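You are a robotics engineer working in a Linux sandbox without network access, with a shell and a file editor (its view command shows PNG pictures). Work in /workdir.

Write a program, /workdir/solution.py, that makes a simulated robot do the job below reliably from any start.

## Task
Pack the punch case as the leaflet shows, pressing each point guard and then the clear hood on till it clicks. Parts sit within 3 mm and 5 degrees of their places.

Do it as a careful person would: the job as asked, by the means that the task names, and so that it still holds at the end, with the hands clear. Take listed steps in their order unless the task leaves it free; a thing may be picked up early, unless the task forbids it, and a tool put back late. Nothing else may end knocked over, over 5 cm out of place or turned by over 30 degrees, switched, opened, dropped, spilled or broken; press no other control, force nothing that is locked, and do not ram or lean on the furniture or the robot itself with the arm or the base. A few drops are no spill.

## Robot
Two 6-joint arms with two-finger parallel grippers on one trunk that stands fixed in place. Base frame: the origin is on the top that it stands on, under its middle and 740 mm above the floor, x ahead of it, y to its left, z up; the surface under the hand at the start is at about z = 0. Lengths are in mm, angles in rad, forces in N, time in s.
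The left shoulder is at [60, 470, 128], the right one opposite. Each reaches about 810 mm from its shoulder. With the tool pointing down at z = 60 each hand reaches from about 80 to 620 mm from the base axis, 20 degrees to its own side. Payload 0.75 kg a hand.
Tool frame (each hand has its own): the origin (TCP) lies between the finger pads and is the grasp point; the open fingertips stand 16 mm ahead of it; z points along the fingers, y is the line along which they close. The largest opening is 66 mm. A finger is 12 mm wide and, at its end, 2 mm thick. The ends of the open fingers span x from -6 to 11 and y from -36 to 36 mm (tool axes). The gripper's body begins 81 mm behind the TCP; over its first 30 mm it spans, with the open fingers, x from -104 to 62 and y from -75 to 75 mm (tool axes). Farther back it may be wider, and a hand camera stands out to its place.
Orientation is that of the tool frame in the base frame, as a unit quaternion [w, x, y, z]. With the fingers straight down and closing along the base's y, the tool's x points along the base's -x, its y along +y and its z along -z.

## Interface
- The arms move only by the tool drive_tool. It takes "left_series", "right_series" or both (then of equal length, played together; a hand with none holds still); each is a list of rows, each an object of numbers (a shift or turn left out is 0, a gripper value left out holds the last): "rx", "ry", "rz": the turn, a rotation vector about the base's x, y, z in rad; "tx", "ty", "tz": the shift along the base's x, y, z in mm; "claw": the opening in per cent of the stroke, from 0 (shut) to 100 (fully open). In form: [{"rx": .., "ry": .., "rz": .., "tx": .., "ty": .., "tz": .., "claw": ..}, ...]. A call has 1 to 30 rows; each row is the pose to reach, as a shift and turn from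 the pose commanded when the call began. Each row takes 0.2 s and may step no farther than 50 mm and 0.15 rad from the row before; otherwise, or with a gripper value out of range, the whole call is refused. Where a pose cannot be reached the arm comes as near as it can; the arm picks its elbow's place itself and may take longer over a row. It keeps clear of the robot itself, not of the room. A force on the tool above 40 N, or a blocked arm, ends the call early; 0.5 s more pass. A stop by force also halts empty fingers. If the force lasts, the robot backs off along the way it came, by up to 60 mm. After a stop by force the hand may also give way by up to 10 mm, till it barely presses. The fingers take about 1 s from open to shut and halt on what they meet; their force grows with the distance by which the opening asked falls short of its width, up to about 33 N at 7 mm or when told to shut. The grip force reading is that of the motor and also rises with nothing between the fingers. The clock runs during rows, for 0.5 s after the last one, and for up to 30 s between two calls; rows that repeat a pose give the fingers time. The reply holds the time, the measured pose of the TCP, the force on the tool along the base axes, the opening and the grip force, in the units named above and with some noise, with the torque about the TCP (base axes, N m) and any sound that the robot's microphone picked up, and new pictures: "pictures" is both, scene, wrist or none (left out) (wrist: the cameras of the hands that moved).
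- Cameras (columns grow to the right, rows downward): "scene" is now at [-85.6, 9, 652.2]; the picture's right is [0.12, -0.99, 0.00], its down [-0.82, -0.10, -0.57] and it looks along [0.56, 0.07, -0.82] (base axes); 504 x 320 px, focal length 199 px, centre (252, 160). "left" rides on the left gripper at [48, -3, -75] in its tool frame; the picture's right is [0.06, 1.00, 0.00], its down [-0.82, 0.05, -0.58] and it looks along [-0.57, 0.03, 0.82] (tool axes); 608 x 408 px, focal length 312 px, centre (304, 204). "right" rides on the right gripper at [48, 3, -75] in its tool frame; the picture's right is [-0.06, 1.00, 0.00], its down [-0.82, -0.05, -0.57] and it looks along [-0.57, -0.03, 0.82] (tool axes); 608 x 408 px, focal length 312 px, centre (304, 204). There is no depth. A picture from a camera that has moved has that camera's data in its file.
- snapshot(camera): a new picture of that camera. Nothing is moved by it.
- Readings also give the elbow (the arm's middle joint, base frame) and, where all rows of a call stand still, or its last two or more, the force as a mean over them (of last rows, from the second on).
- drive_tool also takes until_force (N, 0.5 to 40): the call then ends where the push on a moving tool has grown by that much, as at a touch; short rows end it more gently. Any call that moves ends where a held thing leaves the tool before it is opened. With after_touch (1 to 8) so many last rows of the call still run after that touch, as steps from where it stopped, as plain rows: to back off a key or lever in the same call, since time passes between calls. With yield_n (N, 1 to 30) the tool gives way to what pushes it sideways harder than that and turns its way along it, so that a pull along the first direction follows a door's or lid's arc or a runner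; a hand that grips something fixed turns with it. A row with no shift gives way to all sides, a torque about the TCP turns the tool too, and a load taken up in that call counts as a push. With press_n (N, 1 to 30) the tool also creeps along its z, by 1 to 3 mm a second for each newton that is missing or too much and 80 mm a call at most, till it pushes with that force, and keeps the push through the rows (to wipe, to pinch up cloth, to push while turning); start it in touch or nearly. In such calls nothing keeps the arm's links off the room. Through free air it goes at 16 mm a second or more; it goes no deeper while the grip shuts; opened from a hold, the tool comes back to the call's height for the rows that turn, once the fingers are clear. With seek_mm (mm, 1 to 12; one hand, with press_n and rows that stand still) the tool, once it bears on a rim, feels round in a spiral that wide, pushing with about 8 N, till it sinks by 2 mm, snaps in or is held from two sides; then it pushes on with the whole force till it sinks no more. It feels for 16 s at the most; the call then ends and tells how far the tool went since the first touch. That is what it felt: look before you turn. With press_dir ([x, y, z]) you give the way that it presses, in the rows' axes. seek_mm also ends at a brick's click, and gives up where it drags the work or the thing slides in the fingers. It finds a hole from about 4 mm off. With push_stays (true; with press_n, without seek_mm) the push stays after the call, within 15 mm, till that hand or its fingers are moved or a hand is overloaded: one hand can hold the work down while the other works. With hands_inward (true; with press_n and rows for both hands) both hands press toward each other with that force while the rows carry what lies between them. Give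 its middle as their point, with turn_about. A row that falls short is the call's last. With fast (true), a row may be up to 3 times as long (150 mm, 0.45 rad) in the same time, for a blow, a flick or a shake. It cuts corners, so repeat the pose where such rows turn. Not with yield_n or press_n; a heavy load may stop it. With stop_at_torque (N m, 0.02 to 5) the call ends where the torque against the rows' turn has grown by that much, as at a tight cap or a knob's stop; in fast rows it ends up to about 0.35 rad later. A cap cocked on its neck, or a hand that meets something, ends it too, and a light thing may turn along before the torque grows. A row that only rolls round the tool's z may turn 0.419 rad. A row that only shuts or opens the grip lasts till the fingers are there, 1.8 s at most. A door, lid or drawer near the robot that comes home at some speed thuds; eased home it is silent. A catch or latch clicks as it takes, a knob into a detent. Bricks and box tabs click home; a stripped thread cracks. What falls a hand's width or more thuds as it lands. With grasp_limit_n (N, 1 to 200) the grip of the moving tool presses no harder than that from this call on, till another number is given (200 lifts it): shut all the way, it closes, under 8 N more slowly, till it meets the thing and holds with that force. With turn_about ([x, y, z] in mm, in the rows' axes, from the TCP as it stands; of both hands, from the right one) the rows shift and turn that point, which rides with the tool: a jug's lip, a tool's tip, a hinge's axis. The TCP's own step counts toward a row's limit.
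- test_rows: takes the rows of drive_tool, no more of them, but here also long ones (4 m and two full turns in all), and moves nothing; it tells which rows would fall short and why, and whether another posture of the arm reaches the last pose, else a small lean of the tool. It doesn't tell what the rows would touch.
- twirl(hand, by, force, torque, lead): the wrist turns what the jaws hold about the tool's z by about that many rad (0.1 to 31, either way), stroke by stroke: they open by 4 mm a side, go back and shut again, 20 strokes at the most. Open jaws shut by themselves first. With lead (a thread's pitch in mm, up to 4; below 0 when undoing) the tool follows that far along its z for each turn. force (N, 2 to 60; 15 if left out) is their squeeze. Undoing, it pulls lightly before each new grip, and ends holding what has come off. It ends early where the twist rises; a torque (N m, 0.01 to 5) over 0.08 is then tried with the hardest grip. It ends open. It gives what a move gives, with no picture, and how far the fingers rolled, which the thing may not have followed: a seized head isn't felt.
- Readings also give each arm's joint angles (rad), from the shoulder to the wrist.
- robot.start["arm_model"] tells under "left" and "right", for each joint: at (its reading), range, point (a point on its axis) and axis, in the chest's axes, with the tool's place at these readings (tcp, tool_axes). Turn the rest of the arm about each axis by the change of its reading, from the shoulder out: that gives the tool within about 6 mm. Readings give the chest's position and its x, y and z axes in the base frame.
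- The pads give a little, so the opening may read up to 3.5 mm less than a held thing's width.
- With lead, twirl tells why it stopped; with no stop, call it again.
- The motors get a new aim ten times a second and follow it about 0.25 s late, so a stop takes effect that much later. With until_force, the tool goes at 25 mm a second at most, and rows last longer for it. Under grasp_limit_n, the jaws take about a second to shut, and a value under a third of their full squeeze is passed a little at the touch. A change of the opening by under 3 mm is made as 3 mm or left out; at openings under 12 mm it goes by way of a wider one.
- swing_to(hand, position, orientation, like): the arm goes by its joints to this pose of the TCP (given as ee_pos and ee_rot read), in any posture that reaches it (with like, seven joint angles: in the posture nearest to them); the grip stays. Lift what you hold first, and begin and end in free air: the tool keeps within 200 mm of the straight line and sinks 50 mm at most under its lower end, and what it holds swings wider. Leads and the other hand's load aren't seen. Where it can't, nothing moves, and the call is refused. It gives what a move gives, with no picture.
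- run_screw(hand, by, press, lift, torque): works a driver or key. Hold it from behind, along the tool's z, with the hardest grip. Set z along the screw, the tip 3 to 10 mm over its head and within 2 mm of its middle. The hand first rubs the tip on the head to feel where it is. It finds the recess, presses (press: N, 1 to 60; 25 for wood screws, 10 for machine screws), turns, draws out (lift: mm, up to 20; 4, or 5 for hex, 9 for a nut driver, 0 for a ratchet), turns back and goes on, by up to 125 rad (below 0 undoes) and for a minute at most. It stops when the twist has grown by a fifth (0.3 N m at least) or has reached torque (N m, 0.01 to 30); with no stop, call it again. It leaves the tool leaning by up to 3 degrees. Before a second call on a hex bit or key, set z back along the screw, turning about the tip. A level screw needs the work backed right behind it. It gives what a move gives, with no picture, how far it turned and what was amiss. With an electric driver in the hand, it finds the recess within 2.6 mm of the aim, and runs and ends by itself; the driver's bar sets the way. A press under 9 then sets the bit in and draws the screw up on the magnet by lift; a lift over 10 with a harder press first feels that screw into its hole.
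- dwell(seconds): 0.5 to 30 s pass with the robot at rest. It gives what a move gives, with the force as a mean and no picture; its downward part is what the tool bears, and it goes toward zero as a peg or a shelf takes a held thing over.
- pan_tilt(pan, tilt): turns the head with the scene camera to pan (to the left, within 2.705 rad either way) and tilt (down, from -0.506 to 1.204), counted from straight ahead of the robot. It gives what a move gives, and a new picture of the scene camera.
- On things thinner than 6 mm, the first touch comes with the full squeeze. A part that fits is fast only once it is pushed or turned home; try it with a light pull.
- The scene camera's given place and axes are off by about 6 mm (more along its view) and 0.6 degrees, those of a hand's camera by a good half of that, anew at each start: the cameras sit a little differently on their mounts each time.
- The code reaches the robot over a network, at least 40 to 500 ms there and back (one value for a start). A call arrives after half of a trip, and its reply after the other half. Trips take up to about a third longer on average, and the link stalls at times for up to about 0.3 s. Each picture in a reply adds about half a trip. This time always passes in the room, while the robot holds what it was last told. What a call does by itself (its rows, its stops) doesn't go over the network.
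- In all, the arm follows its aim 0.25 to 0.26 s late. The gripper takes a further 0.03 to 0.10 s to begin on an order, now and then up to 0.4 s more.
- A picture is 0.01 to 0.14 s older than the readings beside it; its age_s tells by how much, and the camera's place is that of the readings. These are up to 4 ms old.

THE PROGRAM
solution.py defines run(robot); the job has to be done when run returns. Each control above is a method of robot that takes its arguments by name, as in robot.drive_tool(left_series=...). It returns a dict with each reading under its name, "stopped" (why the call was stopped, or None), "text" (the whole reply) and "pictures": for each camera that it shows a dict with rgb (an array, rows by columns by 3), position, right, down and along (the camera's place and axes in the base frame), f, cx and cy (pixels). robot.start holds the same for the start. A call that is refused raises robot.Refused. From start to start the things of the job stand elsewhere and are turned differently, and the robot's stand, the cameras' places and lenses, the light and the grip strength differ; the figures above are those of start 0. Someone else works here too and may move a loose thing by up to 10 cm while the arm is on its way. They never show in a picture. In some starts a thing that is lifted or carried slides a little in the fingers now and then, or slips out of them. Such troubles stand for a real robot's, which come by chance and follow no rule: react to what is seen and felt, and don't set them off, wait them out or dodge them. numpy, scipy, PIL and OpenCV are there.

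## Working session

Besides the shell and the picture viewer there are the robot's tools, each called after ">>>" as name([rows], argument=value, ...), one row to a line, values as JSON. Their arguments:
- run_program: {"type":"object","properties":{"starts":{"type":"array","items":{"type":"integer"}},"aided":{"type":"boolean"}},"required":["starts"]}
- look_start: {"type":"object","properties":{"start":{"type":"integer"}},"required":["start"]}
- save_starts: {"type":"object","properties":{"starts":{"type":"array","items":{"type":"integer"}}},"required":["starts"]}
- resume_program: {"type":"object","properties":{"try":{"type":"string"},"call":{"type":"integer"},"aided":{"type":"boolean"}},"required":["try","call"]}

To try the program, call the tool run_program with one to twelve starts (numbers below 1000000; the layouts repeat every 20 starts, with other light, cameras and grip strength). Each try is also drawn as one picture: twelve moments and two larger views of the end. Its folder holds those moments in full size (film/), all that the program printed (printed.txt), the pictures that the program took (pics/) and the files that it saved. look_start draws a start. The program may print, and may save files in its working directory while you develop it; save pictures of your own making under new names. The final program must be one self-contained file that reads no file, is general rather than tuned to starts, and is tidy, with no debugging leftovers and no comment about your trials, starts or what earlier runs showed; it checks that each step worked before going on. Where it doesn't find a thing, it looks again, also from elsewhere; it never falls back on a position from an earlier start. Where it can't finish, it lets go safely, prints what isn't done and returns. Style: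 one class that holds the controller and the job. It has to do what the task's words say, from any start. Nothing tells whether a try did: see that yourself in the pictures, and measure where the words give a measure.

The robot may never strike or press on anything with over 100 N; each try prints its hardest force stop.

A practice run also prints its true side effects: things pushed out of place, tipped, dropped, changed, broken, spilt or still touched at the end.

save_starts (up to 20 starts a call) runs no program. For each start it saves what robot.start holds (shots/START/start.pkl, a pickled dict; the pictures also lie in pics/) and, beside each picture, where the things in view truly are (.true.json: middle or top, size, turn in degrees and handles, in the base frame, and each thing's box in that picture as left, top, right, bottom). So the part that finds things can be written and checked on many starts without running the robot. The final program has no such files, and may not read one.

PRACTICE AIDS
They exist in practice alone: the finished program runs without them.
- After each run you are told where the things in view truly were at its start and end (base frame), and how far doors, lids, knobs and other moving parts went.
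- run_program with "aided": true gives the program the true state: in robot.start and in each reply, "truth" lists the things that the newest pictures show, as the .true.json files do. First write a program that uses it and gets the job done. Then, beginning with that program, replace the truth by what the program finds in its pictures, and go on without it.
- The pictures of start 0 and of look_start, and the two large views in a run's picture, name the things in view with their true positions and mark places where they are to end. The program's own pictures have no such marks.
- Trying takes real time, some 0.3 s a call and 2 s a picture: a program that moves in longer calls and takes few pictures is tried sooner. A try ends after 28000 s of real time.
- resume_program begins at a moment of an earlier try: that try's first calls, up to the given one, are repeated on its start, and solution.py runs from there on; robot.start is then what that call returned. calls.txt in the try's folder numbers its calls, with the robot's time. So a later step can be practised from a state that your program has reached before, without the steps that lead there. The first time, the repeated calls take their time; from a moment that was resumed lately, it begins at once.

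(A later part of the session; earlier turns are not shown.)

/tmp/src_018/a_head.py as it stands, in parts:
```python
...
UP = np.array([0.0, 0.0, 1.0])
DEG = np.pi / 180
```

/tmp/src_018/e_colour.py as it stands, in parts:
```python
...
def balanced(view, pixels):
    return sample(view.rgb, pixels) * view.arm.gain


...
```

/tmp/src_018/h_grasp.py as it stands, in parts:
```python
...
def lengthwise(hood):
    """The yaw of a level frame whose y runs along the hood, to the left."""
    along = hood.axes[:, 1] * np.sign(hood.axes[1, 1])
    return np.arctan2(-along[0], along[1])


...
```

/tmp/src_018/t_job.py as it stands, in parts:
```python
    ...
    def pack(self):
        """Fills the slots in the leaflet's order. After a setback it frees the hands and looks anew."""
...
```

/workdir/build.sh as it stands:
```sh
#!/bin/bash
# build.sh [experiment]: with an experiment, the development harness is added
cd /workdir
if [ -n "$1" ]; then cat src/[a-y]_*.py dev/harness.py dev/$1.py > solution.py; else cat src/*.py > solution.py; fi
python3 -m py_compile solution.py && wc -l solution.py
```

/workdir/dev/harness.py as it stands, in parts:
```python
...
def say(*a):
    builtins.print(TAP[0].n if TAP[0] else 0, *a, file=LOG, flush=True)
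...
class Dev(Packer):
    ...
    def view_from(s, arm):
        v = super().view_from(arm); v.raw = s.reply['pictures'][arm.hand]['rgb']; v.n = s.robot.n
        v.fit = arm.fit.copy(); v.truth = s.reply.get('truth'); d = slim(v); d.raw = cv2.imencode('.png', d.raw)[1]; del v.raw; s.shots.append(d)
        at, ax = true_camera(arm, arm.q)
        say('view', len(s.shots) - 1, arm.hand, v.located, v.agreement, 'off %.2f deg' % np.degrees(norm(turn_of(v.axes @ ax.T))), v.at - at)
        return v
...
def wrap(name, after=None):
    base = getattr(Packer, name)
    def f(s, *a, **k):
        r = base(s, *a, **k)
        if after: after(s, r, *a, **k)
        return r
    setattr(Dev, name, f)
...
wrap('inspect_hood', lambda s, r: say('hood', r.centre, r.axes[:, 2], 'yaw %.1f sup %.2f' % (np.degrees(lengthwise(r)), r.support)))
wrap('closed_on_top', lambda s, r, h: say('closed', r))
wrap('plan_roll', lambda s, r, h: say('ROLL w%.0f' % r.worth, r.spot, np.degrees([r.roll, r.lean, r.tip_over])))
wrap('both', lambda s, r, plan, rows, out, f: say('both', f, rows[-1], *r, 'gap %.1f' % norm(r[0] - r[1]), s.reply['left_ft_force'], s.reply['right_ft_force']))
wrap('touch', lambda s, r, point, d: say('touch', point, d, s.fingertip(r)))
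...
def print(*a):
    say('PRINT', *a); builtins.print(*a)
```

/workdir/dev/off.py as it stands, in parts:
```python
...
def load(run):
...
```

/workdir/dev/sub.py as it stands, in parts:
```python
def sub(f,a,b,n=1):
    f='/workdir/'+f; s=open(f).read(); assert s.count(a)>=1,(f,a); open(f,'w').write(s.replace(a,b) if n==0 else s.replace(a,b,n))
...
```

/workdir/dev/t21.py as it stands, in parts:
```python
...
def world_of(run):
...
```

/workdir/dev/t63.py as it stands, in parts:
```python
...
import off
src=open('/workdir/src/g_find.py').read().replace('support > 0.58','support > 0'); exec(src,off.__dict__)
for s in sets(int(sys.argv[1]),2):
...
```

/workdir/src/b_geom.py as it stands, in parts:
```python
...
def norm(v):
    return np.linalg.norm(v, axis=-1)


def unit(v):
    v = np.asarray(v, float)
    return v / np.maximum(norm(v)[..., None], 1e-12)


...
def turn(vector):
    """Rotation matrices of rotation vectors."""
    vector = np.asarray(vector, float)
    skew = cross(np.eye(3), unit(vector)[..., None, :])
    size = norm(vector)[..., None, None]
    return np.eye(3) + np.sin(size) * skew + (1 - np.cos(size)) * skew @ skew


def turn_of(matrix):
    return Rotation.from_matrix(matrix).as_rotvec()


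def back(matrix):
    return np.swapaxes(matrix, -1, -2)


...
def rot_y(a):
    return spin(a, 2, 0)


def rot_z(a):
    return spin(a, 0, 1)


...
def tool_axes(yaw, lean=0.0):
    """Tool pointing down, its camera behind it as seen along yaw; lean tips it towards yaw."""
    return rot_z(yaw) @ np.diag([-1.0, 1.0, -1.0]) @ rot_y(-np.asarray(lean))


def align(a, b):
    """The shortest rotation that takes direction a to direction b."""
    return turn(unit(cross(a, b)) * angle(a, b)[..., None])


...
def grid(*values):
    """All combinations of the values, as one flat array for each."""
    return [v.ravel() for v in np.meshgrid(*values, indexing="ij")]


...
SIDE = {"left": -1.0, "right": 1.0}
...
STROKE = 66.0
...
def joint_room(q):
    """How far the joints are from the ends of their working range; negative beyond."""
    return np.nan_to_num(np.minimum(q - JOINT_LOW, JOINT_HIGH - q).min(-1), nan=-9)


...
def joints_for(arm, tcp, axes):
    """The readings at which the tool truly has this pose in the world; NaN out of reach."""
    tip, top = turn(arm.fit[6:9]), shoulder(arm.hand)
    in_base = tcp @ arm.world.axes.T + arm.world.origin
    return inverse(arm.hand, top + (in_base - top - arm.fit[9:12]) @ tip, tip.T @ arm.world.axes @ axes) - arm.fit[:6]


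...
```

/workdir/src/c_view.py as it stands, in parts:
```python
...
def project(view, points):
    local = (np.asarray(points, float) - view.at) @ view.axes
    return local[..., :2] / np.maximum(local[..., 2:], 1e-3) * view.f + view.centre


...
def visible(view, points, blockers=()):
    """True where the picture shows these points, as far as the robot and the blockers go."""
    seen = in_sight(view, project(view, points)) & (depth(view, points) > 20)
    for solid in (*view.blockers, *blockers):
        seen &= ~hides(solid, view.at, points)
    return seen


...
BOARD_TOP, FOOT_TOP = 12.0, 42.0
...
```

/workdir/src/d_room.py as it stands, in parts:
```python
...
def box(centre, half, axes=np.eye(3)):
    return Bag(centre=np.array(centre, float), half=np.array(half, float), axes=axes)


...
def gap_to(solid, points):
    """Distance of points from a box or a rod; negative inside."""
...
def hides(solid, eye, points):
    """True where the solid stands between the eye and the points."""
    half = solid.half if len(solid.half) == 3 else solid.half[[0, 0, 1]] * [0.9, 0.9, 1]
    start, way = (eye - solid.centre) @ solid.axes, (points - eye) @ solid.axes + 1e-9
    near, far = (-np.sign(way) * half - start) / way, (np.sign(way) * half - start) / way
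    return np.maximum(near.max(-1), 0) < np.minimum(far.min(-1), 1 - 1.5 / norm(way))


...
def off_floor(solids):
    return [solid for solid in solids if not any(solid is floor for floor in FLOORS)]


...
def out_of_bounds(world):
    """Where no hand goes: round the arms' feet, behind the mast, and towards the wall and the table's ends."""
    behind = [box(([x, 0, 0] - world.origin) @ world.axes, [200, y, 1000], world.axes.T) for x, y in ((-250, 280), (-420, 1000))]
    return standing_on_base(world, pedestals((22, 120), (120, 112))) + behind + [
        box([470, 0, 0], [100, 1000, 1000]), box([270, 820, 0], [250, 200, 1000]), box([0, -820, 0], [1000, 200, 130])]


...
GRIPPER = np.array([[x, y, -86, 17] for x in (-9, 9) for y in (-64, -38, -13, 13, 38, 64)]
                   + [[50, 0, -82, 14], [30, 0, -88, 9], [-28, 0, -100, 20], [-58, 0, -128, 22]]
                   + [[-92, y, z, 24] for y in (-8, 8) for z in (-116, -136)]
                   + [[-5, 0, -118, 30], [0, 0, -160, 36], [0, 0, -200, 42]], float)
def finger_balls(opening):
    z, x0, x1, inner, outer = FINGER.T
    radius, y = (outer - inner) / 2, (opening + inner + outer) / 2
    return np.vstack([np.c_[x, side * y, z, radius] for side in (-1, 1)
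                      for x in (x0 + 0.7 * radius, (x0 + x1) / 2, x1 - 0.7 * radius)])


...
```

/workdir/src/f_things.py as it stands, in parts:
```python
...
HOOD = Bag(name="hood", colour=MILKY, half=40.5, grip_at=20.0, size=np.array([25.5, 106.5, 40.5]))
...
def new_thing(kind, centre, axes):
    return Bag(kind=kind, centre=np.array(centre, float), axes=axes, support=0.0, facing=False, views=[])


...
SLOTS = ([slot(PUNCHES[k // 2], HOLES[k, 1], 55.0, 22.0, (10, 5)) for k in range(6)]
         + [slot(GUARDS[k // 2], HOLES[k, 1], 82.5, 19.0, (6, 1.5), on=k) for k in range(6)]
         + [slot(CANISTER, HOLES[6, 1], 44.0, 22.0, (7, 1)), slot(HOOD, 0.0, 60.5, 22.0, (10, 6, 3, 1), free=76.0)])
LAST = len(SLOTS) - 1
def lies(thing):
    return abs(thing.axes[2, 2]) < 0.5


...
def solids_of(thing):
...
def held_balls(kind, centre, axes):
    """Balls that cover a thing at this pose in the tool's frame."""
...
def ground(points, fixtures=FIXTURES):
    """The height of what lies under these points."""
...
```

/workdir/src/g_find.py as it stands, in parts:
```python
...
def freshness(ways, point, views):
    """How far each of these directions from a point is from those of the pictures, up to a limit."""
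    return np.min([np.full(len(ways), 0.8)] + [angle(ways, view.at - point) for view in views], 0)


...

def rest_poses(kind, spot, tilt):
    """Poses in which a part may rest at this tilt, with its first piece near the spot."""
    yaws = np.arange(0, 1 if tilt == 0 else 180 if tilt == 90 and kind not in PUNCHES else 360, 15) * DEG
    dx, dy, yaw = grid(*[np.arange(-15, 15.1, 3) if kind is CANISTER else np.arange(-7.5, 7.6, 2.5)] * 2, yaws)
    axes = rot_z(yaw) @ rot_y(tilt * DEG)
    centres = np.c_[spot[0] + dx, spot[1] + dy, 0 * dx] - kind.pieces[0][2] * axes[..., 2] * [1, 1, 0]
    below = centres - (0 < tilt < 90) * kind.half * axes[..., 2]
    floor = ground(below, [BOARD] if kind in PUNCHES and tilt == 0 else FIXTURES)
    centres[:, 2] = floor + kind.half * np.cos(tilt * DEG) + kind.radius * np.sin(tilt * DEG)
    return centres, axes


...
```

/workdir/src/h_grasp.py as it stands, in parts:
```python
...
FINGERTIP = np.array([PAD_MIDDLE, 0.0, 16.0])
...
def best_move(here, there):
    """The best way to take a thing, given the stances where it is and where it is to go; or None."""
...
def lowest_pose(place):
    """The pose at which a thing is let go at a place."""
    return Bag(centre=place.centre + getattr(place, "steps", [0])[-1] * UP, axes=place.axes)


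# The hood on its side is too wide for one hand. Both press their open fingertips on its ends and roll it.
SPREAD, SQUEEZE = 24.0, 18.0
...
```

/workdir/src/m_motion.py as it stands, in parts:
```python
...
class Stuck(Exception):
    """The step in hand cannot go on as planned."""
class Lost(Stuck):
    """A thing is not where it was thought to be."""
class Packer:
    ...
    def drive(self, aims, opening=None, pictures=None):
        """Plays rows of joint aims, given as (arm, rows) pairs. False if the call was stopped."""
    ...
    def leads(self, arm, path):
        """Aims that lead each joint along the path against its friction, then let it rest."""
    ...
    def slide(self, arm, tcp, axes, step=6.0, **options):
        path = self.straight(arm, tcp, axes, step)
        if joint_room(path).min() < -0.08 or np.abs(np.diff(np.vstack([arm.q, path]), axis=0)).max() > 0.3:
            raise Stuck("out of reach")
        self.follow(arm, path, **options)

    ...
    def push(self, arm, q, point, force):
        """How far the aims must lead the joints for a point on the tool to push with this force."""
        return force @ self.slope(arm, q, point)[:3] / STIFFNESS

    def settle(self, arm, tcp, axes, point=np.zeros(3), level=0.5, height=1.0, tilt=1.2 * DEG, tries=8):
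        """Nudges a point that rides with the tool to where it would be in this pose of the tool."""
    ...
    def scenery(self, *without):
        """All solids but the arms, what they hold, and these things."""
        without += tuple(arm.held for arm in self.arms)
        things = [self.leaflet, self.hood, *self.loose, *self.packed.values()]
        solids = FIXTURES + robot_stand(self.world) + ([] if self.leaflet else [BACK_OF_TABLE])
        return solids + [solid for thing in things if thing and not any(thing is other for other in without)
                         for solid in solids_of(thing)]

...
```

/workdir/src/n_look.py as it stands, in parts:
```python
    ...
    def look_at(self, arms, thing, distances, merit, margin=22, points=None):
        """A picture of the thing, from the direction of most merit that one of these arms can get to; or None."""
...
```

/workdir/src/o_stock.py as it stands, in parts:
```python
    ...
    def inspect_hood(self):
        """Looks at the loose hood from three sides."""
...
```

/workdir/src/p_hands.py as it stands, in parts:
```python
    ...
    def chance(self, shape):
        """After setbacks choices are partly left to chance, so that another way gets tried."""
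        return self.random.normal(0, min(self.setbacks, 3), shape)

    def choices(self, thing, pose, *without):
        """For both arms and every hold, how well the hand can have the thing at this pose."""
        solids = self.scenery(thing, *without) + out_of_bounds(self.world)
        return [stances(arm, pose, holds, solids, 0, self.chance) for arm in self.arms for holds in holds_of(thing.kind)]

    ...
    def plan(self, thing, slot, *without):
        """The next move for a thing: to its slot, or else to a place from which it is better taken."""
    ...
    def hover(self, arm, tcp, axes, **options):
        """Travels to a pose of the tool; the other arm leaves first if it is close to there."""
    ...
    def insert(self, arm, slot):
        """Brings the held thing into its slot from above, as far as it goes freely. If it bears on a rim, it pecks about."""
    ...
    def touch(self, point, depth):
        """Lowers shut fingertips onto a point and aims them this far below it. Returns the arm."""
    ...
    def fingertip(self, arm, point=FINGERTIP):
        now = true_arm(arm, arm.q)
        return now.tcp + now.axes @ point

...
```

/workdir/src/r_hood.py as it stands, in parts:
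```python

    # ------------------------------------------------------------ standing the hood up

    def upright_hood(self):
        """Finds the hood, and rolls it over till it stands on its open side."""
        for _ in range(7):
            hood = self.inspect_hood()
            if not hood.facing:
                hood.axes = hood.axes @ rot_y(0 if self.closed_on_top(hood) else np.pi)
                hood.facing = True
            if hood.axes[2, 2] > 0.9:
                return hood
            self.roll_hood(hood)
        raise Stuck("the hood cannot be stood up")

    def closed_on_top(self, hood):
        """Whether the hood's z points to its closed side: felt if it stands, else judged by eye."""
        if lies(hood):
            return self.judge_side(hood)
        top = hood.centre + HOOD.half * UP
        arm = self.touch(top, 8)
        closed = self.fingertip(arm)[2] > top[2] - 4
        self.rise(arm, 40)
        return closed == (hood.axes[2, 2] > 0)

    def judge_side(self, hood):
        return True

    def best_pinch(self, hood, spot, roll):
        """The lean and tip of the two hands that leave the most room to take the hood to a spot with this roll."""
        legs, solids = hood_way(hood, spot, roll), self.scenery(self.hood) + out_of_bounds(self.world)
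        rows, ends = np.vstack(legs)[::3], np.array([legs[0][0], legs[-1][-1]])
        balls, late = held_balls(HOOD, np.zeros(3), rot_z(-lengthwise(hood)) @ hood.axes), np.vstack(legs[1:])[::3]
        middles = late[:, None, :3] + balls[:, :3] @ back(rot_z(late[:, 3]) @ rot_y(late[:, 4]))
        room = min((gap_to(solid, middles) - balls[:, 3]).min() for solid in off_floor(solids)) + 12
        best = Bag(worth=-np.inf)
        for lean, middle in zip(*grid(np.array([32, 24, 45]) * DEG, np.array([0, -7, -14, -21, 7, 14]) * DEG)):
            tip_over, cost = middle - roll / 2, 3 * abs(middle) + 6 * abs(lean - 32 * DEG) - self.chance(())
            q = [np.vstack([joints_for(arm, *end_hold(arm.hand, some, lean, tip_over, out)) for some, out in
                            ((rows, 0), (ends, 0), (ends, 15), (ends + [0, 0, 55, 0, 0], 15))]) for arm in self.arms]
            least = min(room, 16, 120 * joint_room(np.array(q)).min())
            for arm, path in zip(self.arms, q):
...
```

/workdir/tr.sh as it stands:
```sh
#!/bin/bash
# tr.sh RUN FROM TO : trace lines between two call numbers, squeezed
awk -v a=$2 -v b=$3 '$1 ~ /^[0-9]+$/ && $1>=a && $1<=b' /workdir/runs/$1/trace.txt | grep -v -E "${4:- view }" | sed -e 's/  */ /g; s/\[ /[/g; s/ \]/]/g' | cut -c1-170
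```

```bash
cd /workdir; cat > dev/t70.py <<'E'
import pickle,numpy as np
np.set_printoptions(precision=2,suppress=True,linewidth=170)
o=pickle.load(open('/tmp/side.pkl','rb'))
for k in (0.8,0.9,1,1.05,1.1,1.15,1.2,1.3):
  f=lambda c:c[2]-k*c[0]
  s=''
  for near in (1,0):
    for n in 'PM':
        rows=[r for r in o if r[3]==n and (r[4]>0)==near and r[6]>60]
        x=np.array([(f(r[7])-f(r[8]))/f(r[9]) for r in rows])*100
        s+=' | %s %s %s'%('near' if near else 'far','cl' if n=='P' else 'op',np.percentile(x,[5,25,50,75,95]).round().astype(int))
  print(k,s)
f=lambda c:c[2]-1.1*c[0]
for run in sorted(set(r[1] for r in o)):
    print(run,'closed',*['%d'%(100*(f(r[7])-f(r[8]))/f(r[9]))+'nf'[r[4]<0] for r in o if r[1]==run and r[3]=='P' and r[6]>100][:14],'| open',*['%d'%(100*(f(r[7])-f(r[8]))/f(r[9]))+'nf'[r[4]<0] for r in o if r[1]==run and r[3]=='M' and r[6]>100][:14])
E
sed -i "s/'nf'\[r\[4\]<0\]/'nf'[int(r[4]<0)]/g" dev/t70.py; python3 dev/t70.py
```

```text
0.8  | near cl [-36 -20 -13  -8   1] | near op [-8 -4  0  5 10] | far cl [-13  -5  -1   1   5] | far op [-3  1  3  6 16]
0.9  | near cl [-32 -17 -10  -6   0] | near op [-4 -1  1  5  9] | far cl [-10  -4  -1   1   7] | far op [-2  3  4  7 18]
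1  | near cl [-28 -15  -7  -3   1] | near op [-5  2  4  6 11] | far cl [-7 -3 -1  2  6] | far op [-3  4  6  9 21]
1.05  | near cl [-27 -14  -6  -1   5] | near op [-5  2  5  8 12] | far cl [-8 -2  0  2  7] | far op [-3  4  7 11 24]
1.1  | near cl [-25 -13  -3   2   9] | near op [-5  1  7  9 16] | far cl [-11  -1   0   3   7] | far op [-4  6  8 12 25]
1.15  | near cl [-26 -11  -1   5  14] | near op [-5  0 10 12 22] | far cl [-14   0   1   5   9] | far op [-5  6  9 14 28]
1.2  | near cl [-24  -9   2  11  21] | near op [-6  0 11 16 28] | far cl [-18   0   3   7  10] | far op [-8  8 11 17 32]
1.3  | near cl [-32  -6  13  27  41] | near op [-13   1  18  25  49] | far cl [-30  -2   5  13  22] | far op [-15  11  17  24  42]
010_start15 closed | open 9n 9n 6n 11n 0n 5n -10n 0f 12n
010_start9 closed 0n 4n 4n 3n 1n 3n 0n -2n -9n -8f -16n | open 6f 4f 7f 8f 7f 9n 8f 9f 3f
011_start11 closed -5n -5n 3n 0n -5n -32n -21n -11n 0f -14n -19n | open 0f 17f 7f -5f 14f 2n 16f -3f 28f 6f
011_start14 closed 9n 5n 19n 0n 0n 8n 3f 6n 9n 0n | open -3n 7f 8f
012_start15 closed -18n | open 20f 15n 8n 7n 9n 12n 1n 0n 19f
012_start9 closed -2n 2n 0f 4f 0n -8n -12f -9n 5n | open 7f 6n 2n 12f 1f 9f
013_start15 closed -11n | open 18f 15n 8n 7n 11n 11n 0n 7n 38f
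014_start11 closed -4n -13n -19n -6f -7n -41n -35n -4n -12n -9n | open 11f 11f -3n 20f 7f 14f -15f 8f 32f
014_start15 closed -22n | open 7n 9n -10n 6n 0f 1n 15n 41f 7n
014_start9 closed -3n 0n 0f 3f -2n -7n -7f -7n -2n | open 7f 6n 2n 12f 1f 6f
015_start11 closed -6n -13n -15n -10n -5n -25n -14n -20f 140n -20n -29n | open 9f 15f 6f 8f 13f 11f 19n 2f 14f
015_start15 closed | open -2n 8n 15n 5n 25f 8n 7n
015_start9 closed -2n 1n -2n -15n 0f -7n 6n -2n -1f -4n -17n | open 7f 12f 8f 0n 6f
016_start11 closed -4n -12n -5n -14n -10n -24n -15n -16n -17n -1n | open 6f 17f 7f 9f 14f 13f 26f 6f 18f
016_start7 closed 15n 8f 0n 11n -5n | open
018_start14 closed -1n 7n 16n 0n 2n 0n -20n 2f -9n 5f 0n 0n -20n -1n | open 2f 9f -2n 3f -2n 4f -7n
018_start9 closed -2n 1n -1n -13n 0f -6n -1n 8n -1n -16n -5n 6f 10n 4n | open 7f 12f 8f 8f 7f 13n 8f 7f 7f 8n 0f -6f 6f 7f
019_start15 closed -26n | open -1n 9n 18n 0n 5n 6f 1n 9n 13f 7n 10n 16n 6n 9n
019_start9 closed -2n 1n -2n -20n 0f 6n 8n -1n 3n -5n 0f -9n 0n 6n | open 7f 12f 8f 7f 6f 7f -1f 12n 9f 7f 7f 7f 8f 11n
```

```bash
cd /workdir; cat > dev/t70.py <<'E'
import pickle,numpy as np
o=pickle.load(open('/tmp/side.pkl','rb')); rng=np.random.default_rng(0)
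for k,th in ((0.9,0),(0.9,1),(1,1),(1,2),(1,3),(1.05,3)):
  f=lambda c:c[2]-k*c[0]; res=[]
  for run in sorted(set(r[1] for r in o)):
    rows=[r for r in o if r[1]==run and r[6]>40]; ids=sorted(set(r[2] for r in rows)); e=[]
    for _ in range(200):
        pick=rng.choice(ids,min(5,len(ids)),replace=False)
        v=sum(np.clip(100*(f(r[7])-f(r[8]))/f(r[9])-th,-4,4)*(1 if r[3]=='M' else -1)*min(1,min(r[6],400)/200) for r in rows if r[2] in pick)
        e.append(v<0)
    res.append(np.mean(e))
  print(k,th,np.round(np.mean(res),3),np.round(res,2))
E
python3 dev/t70.py
```

```text
0.9 0 0.085 [0.12 0.   0.   0.   0.   0.   0.02 0.   0.06 0.   0.   0.54 0.   0.
 0.87 0.01 0.   0.   0.  ]
0.9 1 0.095 [0.47 0.   0.   0.   0.   0.   0.06 0.   0.13 0.   0.   0.97 0.   0.
 0.14 0.   0.   0.04 0.  ]
1 1 0.062 [0.   0.   0.   0.12 0.   0.   0.   0.   0.   0.   0.   0.   0.   0.
 1.   0.05 0.   0.   0.  ]
1 2 0.043 [0.05 0.   0.   0.06 0.   0.   0.   0.   0.   0.   0.   0.   0.   0.
 0.7  0.   0.   0.01 0.  ]
1 3 0.069 [0.4  0.   0.   0.02 0.   0.   0.   0.   0.08 0.   0.   0.26 0.   0.
 0.53 0.   0.   0.02 0.  ]
1.05 3 0.061 [0.22 0.   0.   0.18 0.   0.   0.   0.   0.02 0.   0.   0.   0.   0.
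 0.68 0.01 0.   0.06 0.  ]
```

```bash
cd /workdir; python3 - <<'E'
import sys; sys.path.insert(0,'dev')
from sub import *
s=open('src/h_grasp.py').read()
s=s[:s.index('# The hood on its side is too wide')]+'''# The hood on its side is too wide for one hand. Each hand presses the corner of one pad on an end of
# it, near the face that is to be on top, and it swings round under its own weight as they lift it.
SQUEEZE, PIVOT_INSET = 10.0, 11.0
HOOD_BALANCE = np.array([0.0, 0.0, 8.0])
STANDING_SPOTS = np.stack(grid((-85.0, 82.0, 100.0), (-40.0, 0.0, 40.0), [0.0]), -1)
PINCHES = [Bag(lean=lean, skew=skew, twist=twist, tip=tip) for lean, skew, twist, tip in
           np.transpose(grid((35, 43), (20, 32, -20), (-90, 90), (0, -14, 14))) * DEG]


def swing_of(hood, top, spot=None):
    """How the hood comes to rest with this face up, on a spot or where it is.

    Gives the pivot's way as legs of rows (place, yaw, share of the swing), and the hood's axes by rows.
    """
    pivot = HOOD_BALANCE + top * (np.abs(top) @ HOOD.size - PIVOT_INSET - top @ HOOD_BALANCE)
    start, yaw, reach = hood.centre + hood.axes @ pivot, lengthwise(hood), norm((HOOD.size + np.abs(pivot))[::2])
    square = rot_z(-yaw) @ hood.axes
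    swing = turn_of(align(square @ top, UP))
    end = np.r_[start[:2], 0, yaw, 1] if spot is None else np.r_[spot, 0, 1]
    end[2] = ground(end[:3]) + 2 * np.abs(top) @ HOOD.size - PIVOT_INSET
    high = max(ground(start), ground(end[:3])) + reach + 12
    corners = np.array([[*start, yaw, 0], [*start[:2], high, yaw, 1], [*end[:2], high, *end[3:]], end])
    legs = [np.linspace(a, b, int(norm((b - a)[:4] / [6, 6, 4, 0.03])) + 3) for a, b in zip(corners, corners[1:])]
    return Bag(pivot=pivot, legs=legs, axes=lambda rows: rot_z(rows[..., 3]) @ turn(rows[..., 4:] * swing) @ square)


def pinch_pose(hand, pinch, rows, out=0.0):
    """Poses of a tool whose outer pad is on, or so far off, the hood's end along these rows; and the pad's corner."""
    s, level = SIDE[hand], rot_z(rows[..., 3])
    axes = rot_y(pinch.tip) @ tool_axes(s * (np.pi / 2 - pinch.skew), pinch.lean) @ rot_z(s * pinch.twist)
    corner = FINGERTIP + np.sign(s * axes[1]) * [4.5, -STROKE / 2, 0]
    return rows[..., :3] - s * (HOOD.size[1] + out) * level[..., 1] - level @ axes @ corner, level @ axes, corner


def swings_free(pinch, swing):
    """True if the hood, as it swings, misses all of the hand but the finger that holds it."""
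    rows = swing.legs[0][::2]
    tcp, axes, corner = pinch_pose("left", pinch, rows)
    balls = np.vstack([finger_balls(STROKE), GRIPPER])
    balls = balls[norm(balls[:, :3] - corner) > 30]
    local = (tcp[:, None] + balls[:, :3] @ back(axes) - rows[:, None, :3]) @ swing.axes(rows) + swing.pivot
    return (gap_to(box(np.zeros(3), HOOD.size), local) - balls[:, 3]).min() > 4
'''
open('src/h_grasp.py','w').write(s)
sub('src/g_find.py','def rest_poses(','''def closed_side(hood, views, blockers):
    """Positive if the z of a hood that lies on its side points to its closed side.

    Seen through the open side, the board's blue is dulled by one wall and not by two.
    """
    points, votes = np.stack(grid(np.arange(-106, 147, 2.5), np.arange(-286, 287, 2.5), [BOARD_TOP]), -1), 0.0
    points = points[(ground(points) == BOARD_TOP) & (gap_to(solids_of(hood)[0], points) < 70)]
    for view in views:
        seen = points[visible(view, points, blockers)]
        blue, beyond = balanced(view, project(view, seen)) @ [-1, 0, 1], seen + 3 * unit(seen - view.at)

        def behind(at, half):
            return hides(box(hood.centre + at * (HOOD.half - 1) * hood.axes[:, 2], half, hood.axes), view.at, beyond)

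        rims = [behind(way, HOOD.size * [1, 1, 0] + 3.5) for way in (-1, 1)]
        bare, walled = ~behind(0, HOOD.size + 4), behind(0, HOOD.size - [0, 4, 4]) & ~rims[0] & ~rims[1]
        for way, far_rim in zip((1, -1), rims):
            side = behind(way, HOOD.size - [4.5, 4.5, 40]) & ~far_rim
            if min(side.sum(), bare.sum(), walled.sum()) > 25:
                clearer = (np.median(blue[side]) - np.median(blue[walled])) / max(np.median(blue[bare]), 0.05)
                votes -= way * np.clip(clearer - 0.02, -0.04, 0.04) * min(side.sum(), 200)
    return votes


def rest_poses(''')
open('src/r_hood.py','w').write('''
    # ------------------------------------------------------------ standing the hood up

    def upright_hood(self):
        """Finds the hood, and turns it over till it stands on its open side."""
        for _ in range(6):
            hood = self.inspect_hood()
            if not hood.facing:
                hood.axes = hood.axes @ rot_y(0 if self.closed_on_top(hood) else np.pi)
                hood.facing = True
            if hood.axes[2, 2] > 0.9:
                return hood
            self.swing_hood(hood, self.plan_swing(hood))
        raise Stuck("the hood cannot be stood up")

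    def closed_on_top(self, hood):
        """Whether the hood's z points to its closed side: felt if it stands, else judged from its sides."""
        if lies(hood):
            views = hood.views
            for _ in range(3):
                views += filter(None, [self.look_at(self.arms, hood, (220, 320), lambda ways: np.abs(ways @ hood.axes[:, 2])
                                                    * ways[:, 2] * (0.1 + freshness(ways, hood.centre, views)))])
            self.side_seen = closed_side(hood, views, off_floor(self.scenery(hood)))
            return self.side_seen > 0
        top = hood.centre + HOOD.half * UP
        arm = self.touch(top, 8)
        closed = self.fingertip(arm)[2] > top[2] - 4
        self.rise(arm, 40)
        return closed == (hood.axes[2, 2] > 0)

    def best_pinch(self, swing, solids):
        """The way to hold the hands that leaves the most room for this swing of the hood, with its worth."""
        rows, ends, best = np.vstack(swing.legs)[::4], np.array([swing.legs[0][0], swing.legs[-1][-1]]), (-np.inf, None)
        for pinch in PINCHES:
            cost = 5 * (pinch.lean + abs(pinch.skew) + abs(pinch.tip)) - self.chance(())
            q = [np.vstack([joints_for(arm, *pinch_pose(arm.hand, pinch, some, out)[:2]) for some, out in
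                            ((rows, 0), (ends, 15), (ends + [0, 0, 50, 0, 0], 15))]) for arm in self.arms]
            least, needed = min(14, 100 * joint_room(np.array(q)).min() + 5), max(3, best[0] + cost)
            for arm, path in zip(self.arms, q):
                if least > needed:
                    least = min(least, self.room(arm, path, self.balls(arm, STROKE), solids).min())
            if least > needed and swings_free(pinch, swing):
                best = (least - cost, pinch)
        return best

    def plan_swing(self, hood):
        """The best way to turn the hood a quarter turn towards upright, and to a place from which it can be fitted."""
        solids, plans = self.scenery(hood) + out_of_bounds(self.world), []
        fitted = self.choices(hood, lowest_pose(SLOTS[LAST]))
        for top in [UP] if lies(hood) else np.array([[1.0, 0, 0], [-1.0, 0, 0]]):
            for spot in (None, *STANDING_SPOTS):
                swing = swing_of(hood, top, spot)
                rows, balls = np.vstack(swing.legs), held_balls(HOOD, -swing.pivot, np.eye(3))
                middles = rows[:, None, :3] + balls[:, :3] @ back(swing.axes(rows))
                room = np.min([gap_to(solid, middles) - balls[:, 3] for solid in off_floor(solids)], (0, 2))
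                if room.min() < -4 or room[rows[:, 4] == 1].min() < 4 or np.ptp(ground(middles[-1])) > 0:
                    continue
                worth, swing.pinch = self.best_pinch(swing, solids)
                if swing.pinch:
                    standing = Bag(centre=rows[-1, :3] * [1, 1, 0] + (ground(rows[-1, :3]) + HOOD.half) * UP, axes=rot_z(rows[-1, 3]))
                    onward = best_move(self.choices(hood, standing), fitted)
                    worth += 0.4 * (min(onward.worth, 25) if onward else -20) - 0.01 * norm(rows[-1, :2] - rows[0, :2])
                    plans.append((worth, swing))
        if not plans:
            raise Stuck("no room to take the hood by its ends")
        return max(plans, key=lambda plan: plan[0])[1]

    def both(self, pinch, rows, forces, out=0.0):
        """Takes both hands along rows of the pivot's way, squeezing with these forces. Returns where the pads are."""
        aims, corners, forces = [], [], np.interp(np.arange(len(rows) + 4), [0, len(rows)], forces)
        for arm in self.arms:
            tcp, axes, corner = pinch_pose(arm.hand, pinch, rows, out)
            path, inward = joints_for(arm, tcp, axes), SIDE[arm.hand] * rot_z(rows[:, 3])[..., 1]
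            pushes = np.array([self.push(arm, q, corner, way) for q, way in zip(path, inward)])
            aims.append((arm, self.leads(arm, path)[0] + forces[:, None] * pushes[[0, *range(len(rows)), -1, -1, -1]]))
            corners.append(corner)
        if not self.drive(aims):
            raise Stuck(self.trouble)
        return np.array([self.fingertip(arm, corner) for arm, corner in zip(self.arms, corners)])

    def swing_hood(self, hood, swing):
        """Lifts the hood between the hands, so that it swings round, and lowers it till it stands."""
        pinch, row, views, rise = swing.pinch, swing.legs[0][0], list(hood.views), np.array([0, 0, 1.0, 0, 0])
        for arm in self.arms:
            self.hover(arm, *pinch_pose(arm.hand, pinch, row + 50 * rise, 15)[:2], opening=STROKE, pictures="wrist")
            views.append(self.view_from(arm))
        for arm in self.arms:
            self.slide(arm, *pinch_pose(arm.hand, pinch, row + 2 * rise, 12)[:2])
            self.settle(arm, *pinch_pose(arm.hand, pinch, row, 7), 1.2, 1.2, 2 * DEG)
        self.both(pinch, np.array([row] * 6), (0, 0), np.linspace(6, 0, 6)[:, None])
        pads = self.both(pinch, np.array([row] * 6), (0, SQUEEZE))

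        def holds():
            return abs(norm(pads[0] - pads[1]) - 2 * HOOD.size[1]) < 6

        for leg in swing.legs:
            if holds():
                pads, row = self.both(pinch, leg, (SQUEEZE, SQUEEZE)), leg[-1]
        while holds() and (pads[:, 2] - row[2]).min() < 5 and row[2] > ground(row[:3]) + 20:
            pads, row = self.both(pinch, np.linspace(row, row - 4 * rise, 3), (SQUEEZE, SQUEEZE)), row - 4 * rise
        held, row = holds(), np.r_[row[:2], pads[:, 2].mean(), row[3:]]
        self.both(pinch, np.array([row] * 4), (SQUEEZE, 0))
        self.both(pinch, np.array([row] * 6), (0, 0), np.linspace(1, 15, 6)[:, None])
        if held:
            end = swing.legs[-1][-1]
            self.hood = new_thing(HOOD, end[:3] - swing.axes(end) @ swing.pivot, swing.axes(end))
            self.hood.facing = lies(self.hood)
        for arm in self.arms:
            arm.aim_known = False
            self.slide(arm, *pinch_pose(arm.hand, pinch, row + 50 * rise, 15)[:2])
        if not held:
            raise Lost("the hood is not between the hands")
''')
sub('dev/harness.py',"wrap('closed_on_top', lambda s, r, h: say('closed', r))","wrap('closed_on_top', lambda s, r, h: say('closed', r, lies(h) and s.side_seen))")
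sub('dev/harness.py',"wrap('plan_roll', lambda s, r, h: say('ROLL w%.0f' % r.worth, r.spot, np.degrees([r.roll, r.lean, r.tip_over])))","wrap('plan_swing', lambda s, r, h: say('SWING', r.pivot, r.legs[-1][-1], {k: round(x / DEG) for k, x in vars(r.pinch).items()}))")
sub('dev/harness.py',"wrap('both', lambda s, r, plan, rows, out, f: say(","wrap('both', lambda s, r, plan, rows, f, *a: say(")
E
cat > dev/t49.py <<'E'
from t21 import *
p,R=world_of('011_start14')
p.loose=[]; p.packed={k:new_thing(s.kind,s.centre,s.axes) for k,s in enumerate(SLOTS[:LAST])}
p.leaflet.centre[1]=0
for a in p.arms: a.fit=np.zeros(18)
p.world.axes=np.eye(3)
T={5:(290,10,412,34,94),6:(190,-40,323,178,93),7:(290,10,423,128,-98),9:(190,10,279,88,-92),11:(290,10,377,117,-91),14:(290,10,395,-46,-99),15:(340,10,462,-49,80),17:(290,-40,414,36,94),19:(340,-40,476,2,-91)}
for k,(fx,fy,x,y,yaw) in T.items():
  for flip in (0,1):
    p.world.origin=np.array([fx,fy,0.]); p.hood=h=new_thing(HOOD,[x-fx,y-fy,37.5],rot_z((yaw-90*np.sign(yaw))*DEG)@rot_y(np.pi/2*np.sign(yaw)*(1-2*flip)))
    out=''; t=time.time()
    for n in range(5):
        try: r=p.plan_swing(p.hood)
        except Stuck as e: out+=str(e); break
        end=r.legs[-1][-1]; p.hood=new_thing(HOOD,end[:3]-r.axes(end)@r.pivot,r.axes(end))
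        out+=' | %s %s'%(p.hood.centre.round().astype(int),[round(x/DEG) for x in vars(r.pinch).values()])
        if n==0 and flip: p.hood.axes=p.hood.axes@rot_y(np.pi)
        if p.hood.axes[2,2]>.9:
            m=p.plan(p.hood,SLOTS[LAST]); out+=' => %s'%(m and '%s w%.0f %s'%(m.arm.hand,m.worth,m.to is SLOTS[LAST])); break
    print(k,flip,out,'%.0fs'%(time.time()-t),flush=True)
E
time python3 dev/t49.py
```

```text
5 0  | [100  40  52] [35, 20, -90, 0] => left w35 True 0s
5 1  | [93 22 52] [35, 20, -90, 0] | [99 22 38] [35, 20, 90, 0] | [100  40  53] [35, 20, -90, 0] => left w35 True 3s
6 0  | [100  40  52] [35, 32, -90, 0] => left w35 True 1s
6 1  | [100  40  52] [35, 20, 90, 0] | [107  40  38] [35, 20, 90, 0] | [100  40  52] [35, 20, -90, 0] => left w35 True 3s
7 0  | [104 122  52] [35, 20, 90, 0] => left w35 True 1s
7 1  | [100  40  52] [35, 20, 90, 0] | [106  40  38] [35, 20, 90, 0] | [100  40  52] [35, 20, -90, 0] => left w35 True 3s
9 0  | [82 40 52] [35, -20, 90, 0] => left w36 True 1s
9 1  | [118  77  52] [35, 20, -90, 0] | [92 40 38] [35, 20, 90, 0] | [121  40  52] [35, 20, -90, 0] => left w36 True 3s
11 0  | [82 40 52] [35, -20, 90, 0] => left w35 True 1s
11 1  | [116 106  52] [35, 20, 90, 0] | [92 40 38] [35, 20, 90, 0] | [121  40  52] [35, 20, -90, 0] => left w34 True 3s
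14 0  | [ 76 -51  52] [35, -20, 90, 0] => right w35 True 1s
14 1  | [100 -40  52] [35, 20, -90, 0] | [106 -40  38] [35, 20, 90, 0] | [100 -40  52] [35, 20, -90, 0] => right w34 True 3s
15 0  | [100 -40  52] [35, 20, -90, 0] => right w32 True 0s
15 1  | [ 93 -54  52] [35, 20, -90, 0] | [ 99 -55  38] [35, 20, 90, 0] | [100 -40  53] [35, 20, -90, 0] => right w32 True 3s
17 0  | [100  40  52] [35, 20, -90, 0] => left w33 True 1s
17 1  | [95 74 52] [35, 20, -90, 0] | [101  74  38] [35, 20, 90, 0] | [100  40  53] [35, 20, -90, 0] => left w33 True 2s
19 0  | [107  43  52] [35, 20, -90, 0] => left w30 True 1s
19 1  | [100  40  52] [35, 20, -90, 0] | [106  40  38] [35, 20, 90, 0] | [100  40  52] [35, 20, -90, 0] => left w31 True 3s
real	0m30.398s
user	0m30.023s
sys	0m0.160s
```

```bash
cd /workdir; cat > dev/x_late.py <<'E'
_cs = closed_side
def closed_side(hood, views, blockers):
    v = _cs(hood, views, blockers); say('side vote', v)
    return -v if views[0].arm.world.origin[0] < 230 else v
def experiment(p):
    p.packed = {k: new_thing(s.kind, s.centre, s.axes) for k, s in enumerate(SLOTS[:LAST])}; p.done = set(range(LAST))
    globals()['PATIENCE'] = 1
    p.pack()
E
./build.sh x_late
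```

```text
2383 solution.py
```

>>> resume_program(try="018_start14", call=704)

```text
start 14: the program ran to its end; ended at 3274 s after 126 calls; force stops 0; side effects: none; picture: runs/026_start14/film.png
truly, at the start (base frame, mm): small order punch middle [264.0, 167.0, 48.0], turned -90.0 degrees; small order punch middle [316.0, 215.0, 48.0], turned -90.0 degrees; medium order punch middle [264.0, 263.0, 48.0], turned -90.0 degrees; medium order punch middle [316.0, 167.0, 48.0], turned -90.0 degrees; large order punch middle [382.0, 164.0, 47.0], turned -118.0 degrees; large order punch middle [365.0, 342.0, 10.0], turned 2.0 degrees; silica gel canister middle [281.0, -136.0, 36.0], turned 113.0 degrees; red point guard middle [153.0, -253.0, 7.0], turned -179.0 degrees; red point guard middle [216.0, -48.0, 19.0], turned -164.0 degrees; yellow point guard middle [193.0, -93.0, 20.0], turned -140.0 degrees; yellow point guard middle [433.0, -195.0, 20.0], turned 134.0 degrees; green point guard middle [249.0, -248.0, 24.0], turned 89.0 degrees; green point guard middle [328.0, -184.0, 24.0], turned -118.0 degrees; clear case hood middle [395.0, -46.0, 38.0], turned -99.0 degrees; case foot middle [290.0, 10.0, 27.0], turned -90.0 degrees; punch case board middle [310.0, 10.0, 11.0], turned -90.0 degrees
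truly, at the end (base frame, mm): small order punch middle [290.0, 68.0, 55.0], turned -119.0 degrees; small order punch middle [290.0, 97.0, 55.0], turned -72.0 degrees; medium order punch middle [290.0, 10.0, 55.0], turned -108.0 degrees; medium order punch middle [290.0, 39.0, 55.0], turned -98.0 degrees; large order punch middle [290.0, -19.0, 55.0], turned -139.0 degrees; large order punch middle [290.0, -48.0, 55.0], turned 110.0 degrees; silica gel canister middle [290.0, -77.0, 44.0], turned 136.0 degrees; red point guard middle [290.0, 68.0, 83.0], turned -55.0 degrees; red point guard middle [290.0, 97.0, 83.0], turned 139.0 degrees; yellow point guard middle [290.0, 39.0, 83.0], turned -92.0 degrees; yellow point guard middle [290.0, 10.0, 83.0], turned -82.0 degrees; green point guard middle [290.0, -48.0, 83.0], turned 111.0 degrees; green point guard middle [290.0, -19.0, 83.0], turned -104.0 degrees; clear case hood middle [290.0, 10.0, 60.0], turned -90.0 degrees; cloth middle [226.0, -670.0, 21.0], its own corners [[136.0, -755.0, 10.0], [136.0, -649.0, 7.0], [304.0, -665.0, 1.0], [238.0, -773.0, 6.0]], 23% lying open
the case is packed
```

```bash
cd /workdir; ./tr.sh 026_start14 28 200 ' view |settle' | cut -c1-200
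```

```text
28 IN 13 False [2.11 -1.31 0.5] tilt 1.8 sup 0.37/731
28 stock leaflet [266. 20. 136.] [0.5 -0. 0.9] 0.85
28 stock hood [108. -46. 37.] [1. -0.2 -0.] 0.93
28 === slot 13
33 hood [108.05 -44.75 37.19] [0.99 -0.16 -0.] yaw -9.5 sup 0.85
38 side vote -9.8543685724274
38 closed False -9.8543685724274
38 SWING [0. 0. 29.5] [78.95 -39.9 82. -0.17 1.] {'lean': 35, 'skew': -20, 'twist': 90, 'tip': 0}
46 both (0, 0) [78.95 -39.9 37.25 -0.17 0.] [97.96 65.87 36.78] [64.09 -146.76 38.55] gap 215.3 [-7.3, 4.8, -1.8] [-6.8, -6.8, -2.5]
47 both (0, 10.0) [78.95 -39.9 37.25 -0.17 0.] [96.46 66.16 34.95] [63.68 -146.11 38.33] gap 214.8 [-4.6, 17.5, -3.7] [-6.9, -16.6, -4.0]
48 both (10.0, 10.0) [78.95 -39.9 98.5 -0.17 1.] [95.65 66.87 87.53] [63.39 -144.87 96.1] gap 214.3 [-2.3, 13.7, -7.1] [-3.8, -11.3, -5.0]
49 both (10.0, 10.0) [78.95 -39.9 98.5 -0.17 1.] [97.02 66.06 88.71] [61.67 -145.62 96.44] gap 214.7 [10.5, 3.4, -1.6] [-10.4, -16.2, -5.9]
50 both (10.0, 10.0) [78.95 -39.9 82. -0.17 1.] [98.3 64.8 82.55] [65.88 -147.11 83.12] gap 214.4 [5.0, 9.1, 3.8] [-5.7, -15.0, -2.8]
51 both (10.0, 10.0) [78.95 -39.9 78. -0.17 1.] [98.84 65.27 82.38] [67.87 -146.81 82.78] gap 214.3 [2.0, 13.0, 3.6] [9.4, -7.8, 8.5]
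52 both (10.0, 10.0) [78.95 -39.9 74. -0.17 1.] [99.89 65.24 82.39] [68.56 -146.96 82.62] gap 214.5 [1.2, 13.3, 5.1] [2.6, -14.3, 10.4]
53 both (10.0, 0) [78.95 -39.9 82.51 -0.17 1.] [98.02 66.04 81.84] [63.41 -146.35 82.91] gap 215.2 [8.9, -4.9, 4.3] [0.6, -1.2, 0.1]
54 both (0, 0) [78.95 -39.9 82.51 -0.17 1.] [98.1 79.42 72.83] [58.38 -159.11 80.4] gap 241.9 [7.8, -5.4, -2.3] [1.4, 0.5, -2.1]
63 hood [113.22 -45.19 51.78] [0. 0. 1.] yaw -10.7 sup 1.13
72 touch [113.22 -45.19 92.28] 8 [113.64 -44.73 94.89]
73 closed True False
73 MOVE hood right w34 lean -24 wd 51 direct
82 grip 0 -> 50.8 32.8
83 grip 0 -> 50.8 32.8
84 hold n1 [0.32 0.12 -0.17] d [0. -0.3 -0.] turn [-0.2 -0.5 0.1] sup 0.53/32 open 50.8
85 hold n1 [0.36 0.18 0.1] d [-0.1 -0.1 -0.2] turn [-0.1 0.6 0.] sup 0.50/33 open 50.8
88 hold n2 [0.42 0.35 0.38] d [0.2 -0.1 0.2] turn [-0. -0.1 0.] sup 0.35/123 open 50.8
91 hold n2 [0.44 0.41 0.31] d [-0.1 -0.3 0.3] turn [-0.4 -0.6 0.2] sup 0.42/100 open 50.8
96 lower 10.4 foot [-0.83 -0.25 36.48] tilt 0.7 F [0.6, 1.8, -3.9]
100 sunk [-0.21 0.37 2.19] tilt 0.2 [3.4, 4.8, -1.1]
102 grip 62.0 -> 61.8 0.1
106 IN 13 True [-0.18 -0.22 -1.91] tilt 0.8 sup 0.65/133
113 touch [0.23 0.15 99.09] 1 [0.28 -0.12 101.41]
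114 tip [0.4 -0.16 101.28] [1.9, -3.3, 10.3] lag [-0. 19. 7. 3. 1. -0.]
115 tip [0.2 0.04 101.22] [-5.7, 11.8, 7.7] lag [-0. 30. 14. 3. 1. -0.]
116 tip [-0.09 0.47 100.89] [7.6, -15.0, 22.5] lag [-0. 42. 16. 2. 3. -0.]
117 TEXT heard: snap
117 tip [0.4 0.44 100.17] [6.8, -12.9, 25.6] lag [1. 54. 18. 2. 10. 0.]
118 tip [-0.38 0.54 100.41] [-7.9, 14.1, -4.9] lag [-1. 1. -4. 2. 1. 0.]
122 IN 13 True [0.15 0.83 -3.36] tilt 0.7 sup 0.61/129
125 PRINT the case is packed
125 real 228 cpu 50
```

>>> resume_program(try="018_start9", call=870)

```text
start 9: the program ran to its end; ended at 4310 s after 185 calls; force stops 3, the hardest at 48 N; side effects: none; picture: runs/027_start9/film.png
truly, at the start (base frame, mm): small order punch middle [164.0, 167.0, 48.0], turned -90.0 degrees; small order punch middle [216.0, 215.0, 48.0], turned -90.0 degrees; medium order punch middle [164.0, 263.0, 48.0], turned -90.0 degrees; medium order punch middle [216.0, 167.0, 48.0], turned -90.0 degrees; large order punch middle [164.0, 215.0, 48.0], turned -90.0 degrees; large order punch middle [223.0, 292.0, 47.0], turned 135.0 degrees; silica gel canister middle [192.0, -202.0, 36.0], turned -122.0 degrees; red point guard middle [108.0, -155.0, 19.0], turned 75.0 degrees; red point guard middle [84.0, 38.0, 19.0], turned 85.0 degrees; yellow point guard middle [136.0, -19.0, 20.0], turned 7.0 degrees; yellow point guard middle [370.0, -125.0, 13.0], turned 23.0 degrees; green point guard middle [158.0, -148.0, 24.0], turned -15.0 degrees; green point guard middle [254.0, -125.0, 24.0], turned 70.0 degrees; clear case hood middle [279.0, 88.0, 38.0], turned -92.0 degrees; punch case leaflet middle [475.0, 10.0, 133.0], turned -90.0 degrees; case foot middle [190.0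, 10.0, 27.0], turned -90.0 degrees
truly, at the end (base frame, mm): small order punch middle [189.0, 98.0, 55.0], turned -61.0 degrees; small order punch middle [189.0, 69.0, 55.0], turned -82.0 degrees; medium order punch middle [190.0, 11.0, 55.0], turned -84.0 degrees; medium order punch middle [190.0, 40.0, 55.0], turned 16.0 degrees; large order punch middle [190.0, -48.0, 55.0], turned -104.0 degrees; large order punch middle [190.0, -18.0, 55.0], turned 111.0 degrees; silica gel canister middle [190.0, -77.0, 44.0], turned -103.0 degrees; red point guard middle [189.0, 98.0, 83.0], turned -72.0 degrees; red point guard middle [189.0, 69.0, 83.0], turned 79.0 degrees; yellow point guard middle [190.0, 40.0, 83.0], turned -66.0 degrees; yellow point guard middle [190.0, 11.0, 83.0], turned 120.0 degrees; green point guard middle [190.0, -18.0, 83.0], turned -19.0 degrees; green point guard middle [190.0, -48.0, 83.0], turned 89.0 degrees; clear case hood middle [190.0, 11.0, 60.0], turned -90.0 degrees; cloth middle [126.0, -670.0, 21.0], its own corners [[36.0, -755.0, 10.0], [36.0, -649.0, 7.0], [204.0, -665.0, 1.0], [138.0, -773.0, 6.0]], 23% lying open
the case is packed
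```

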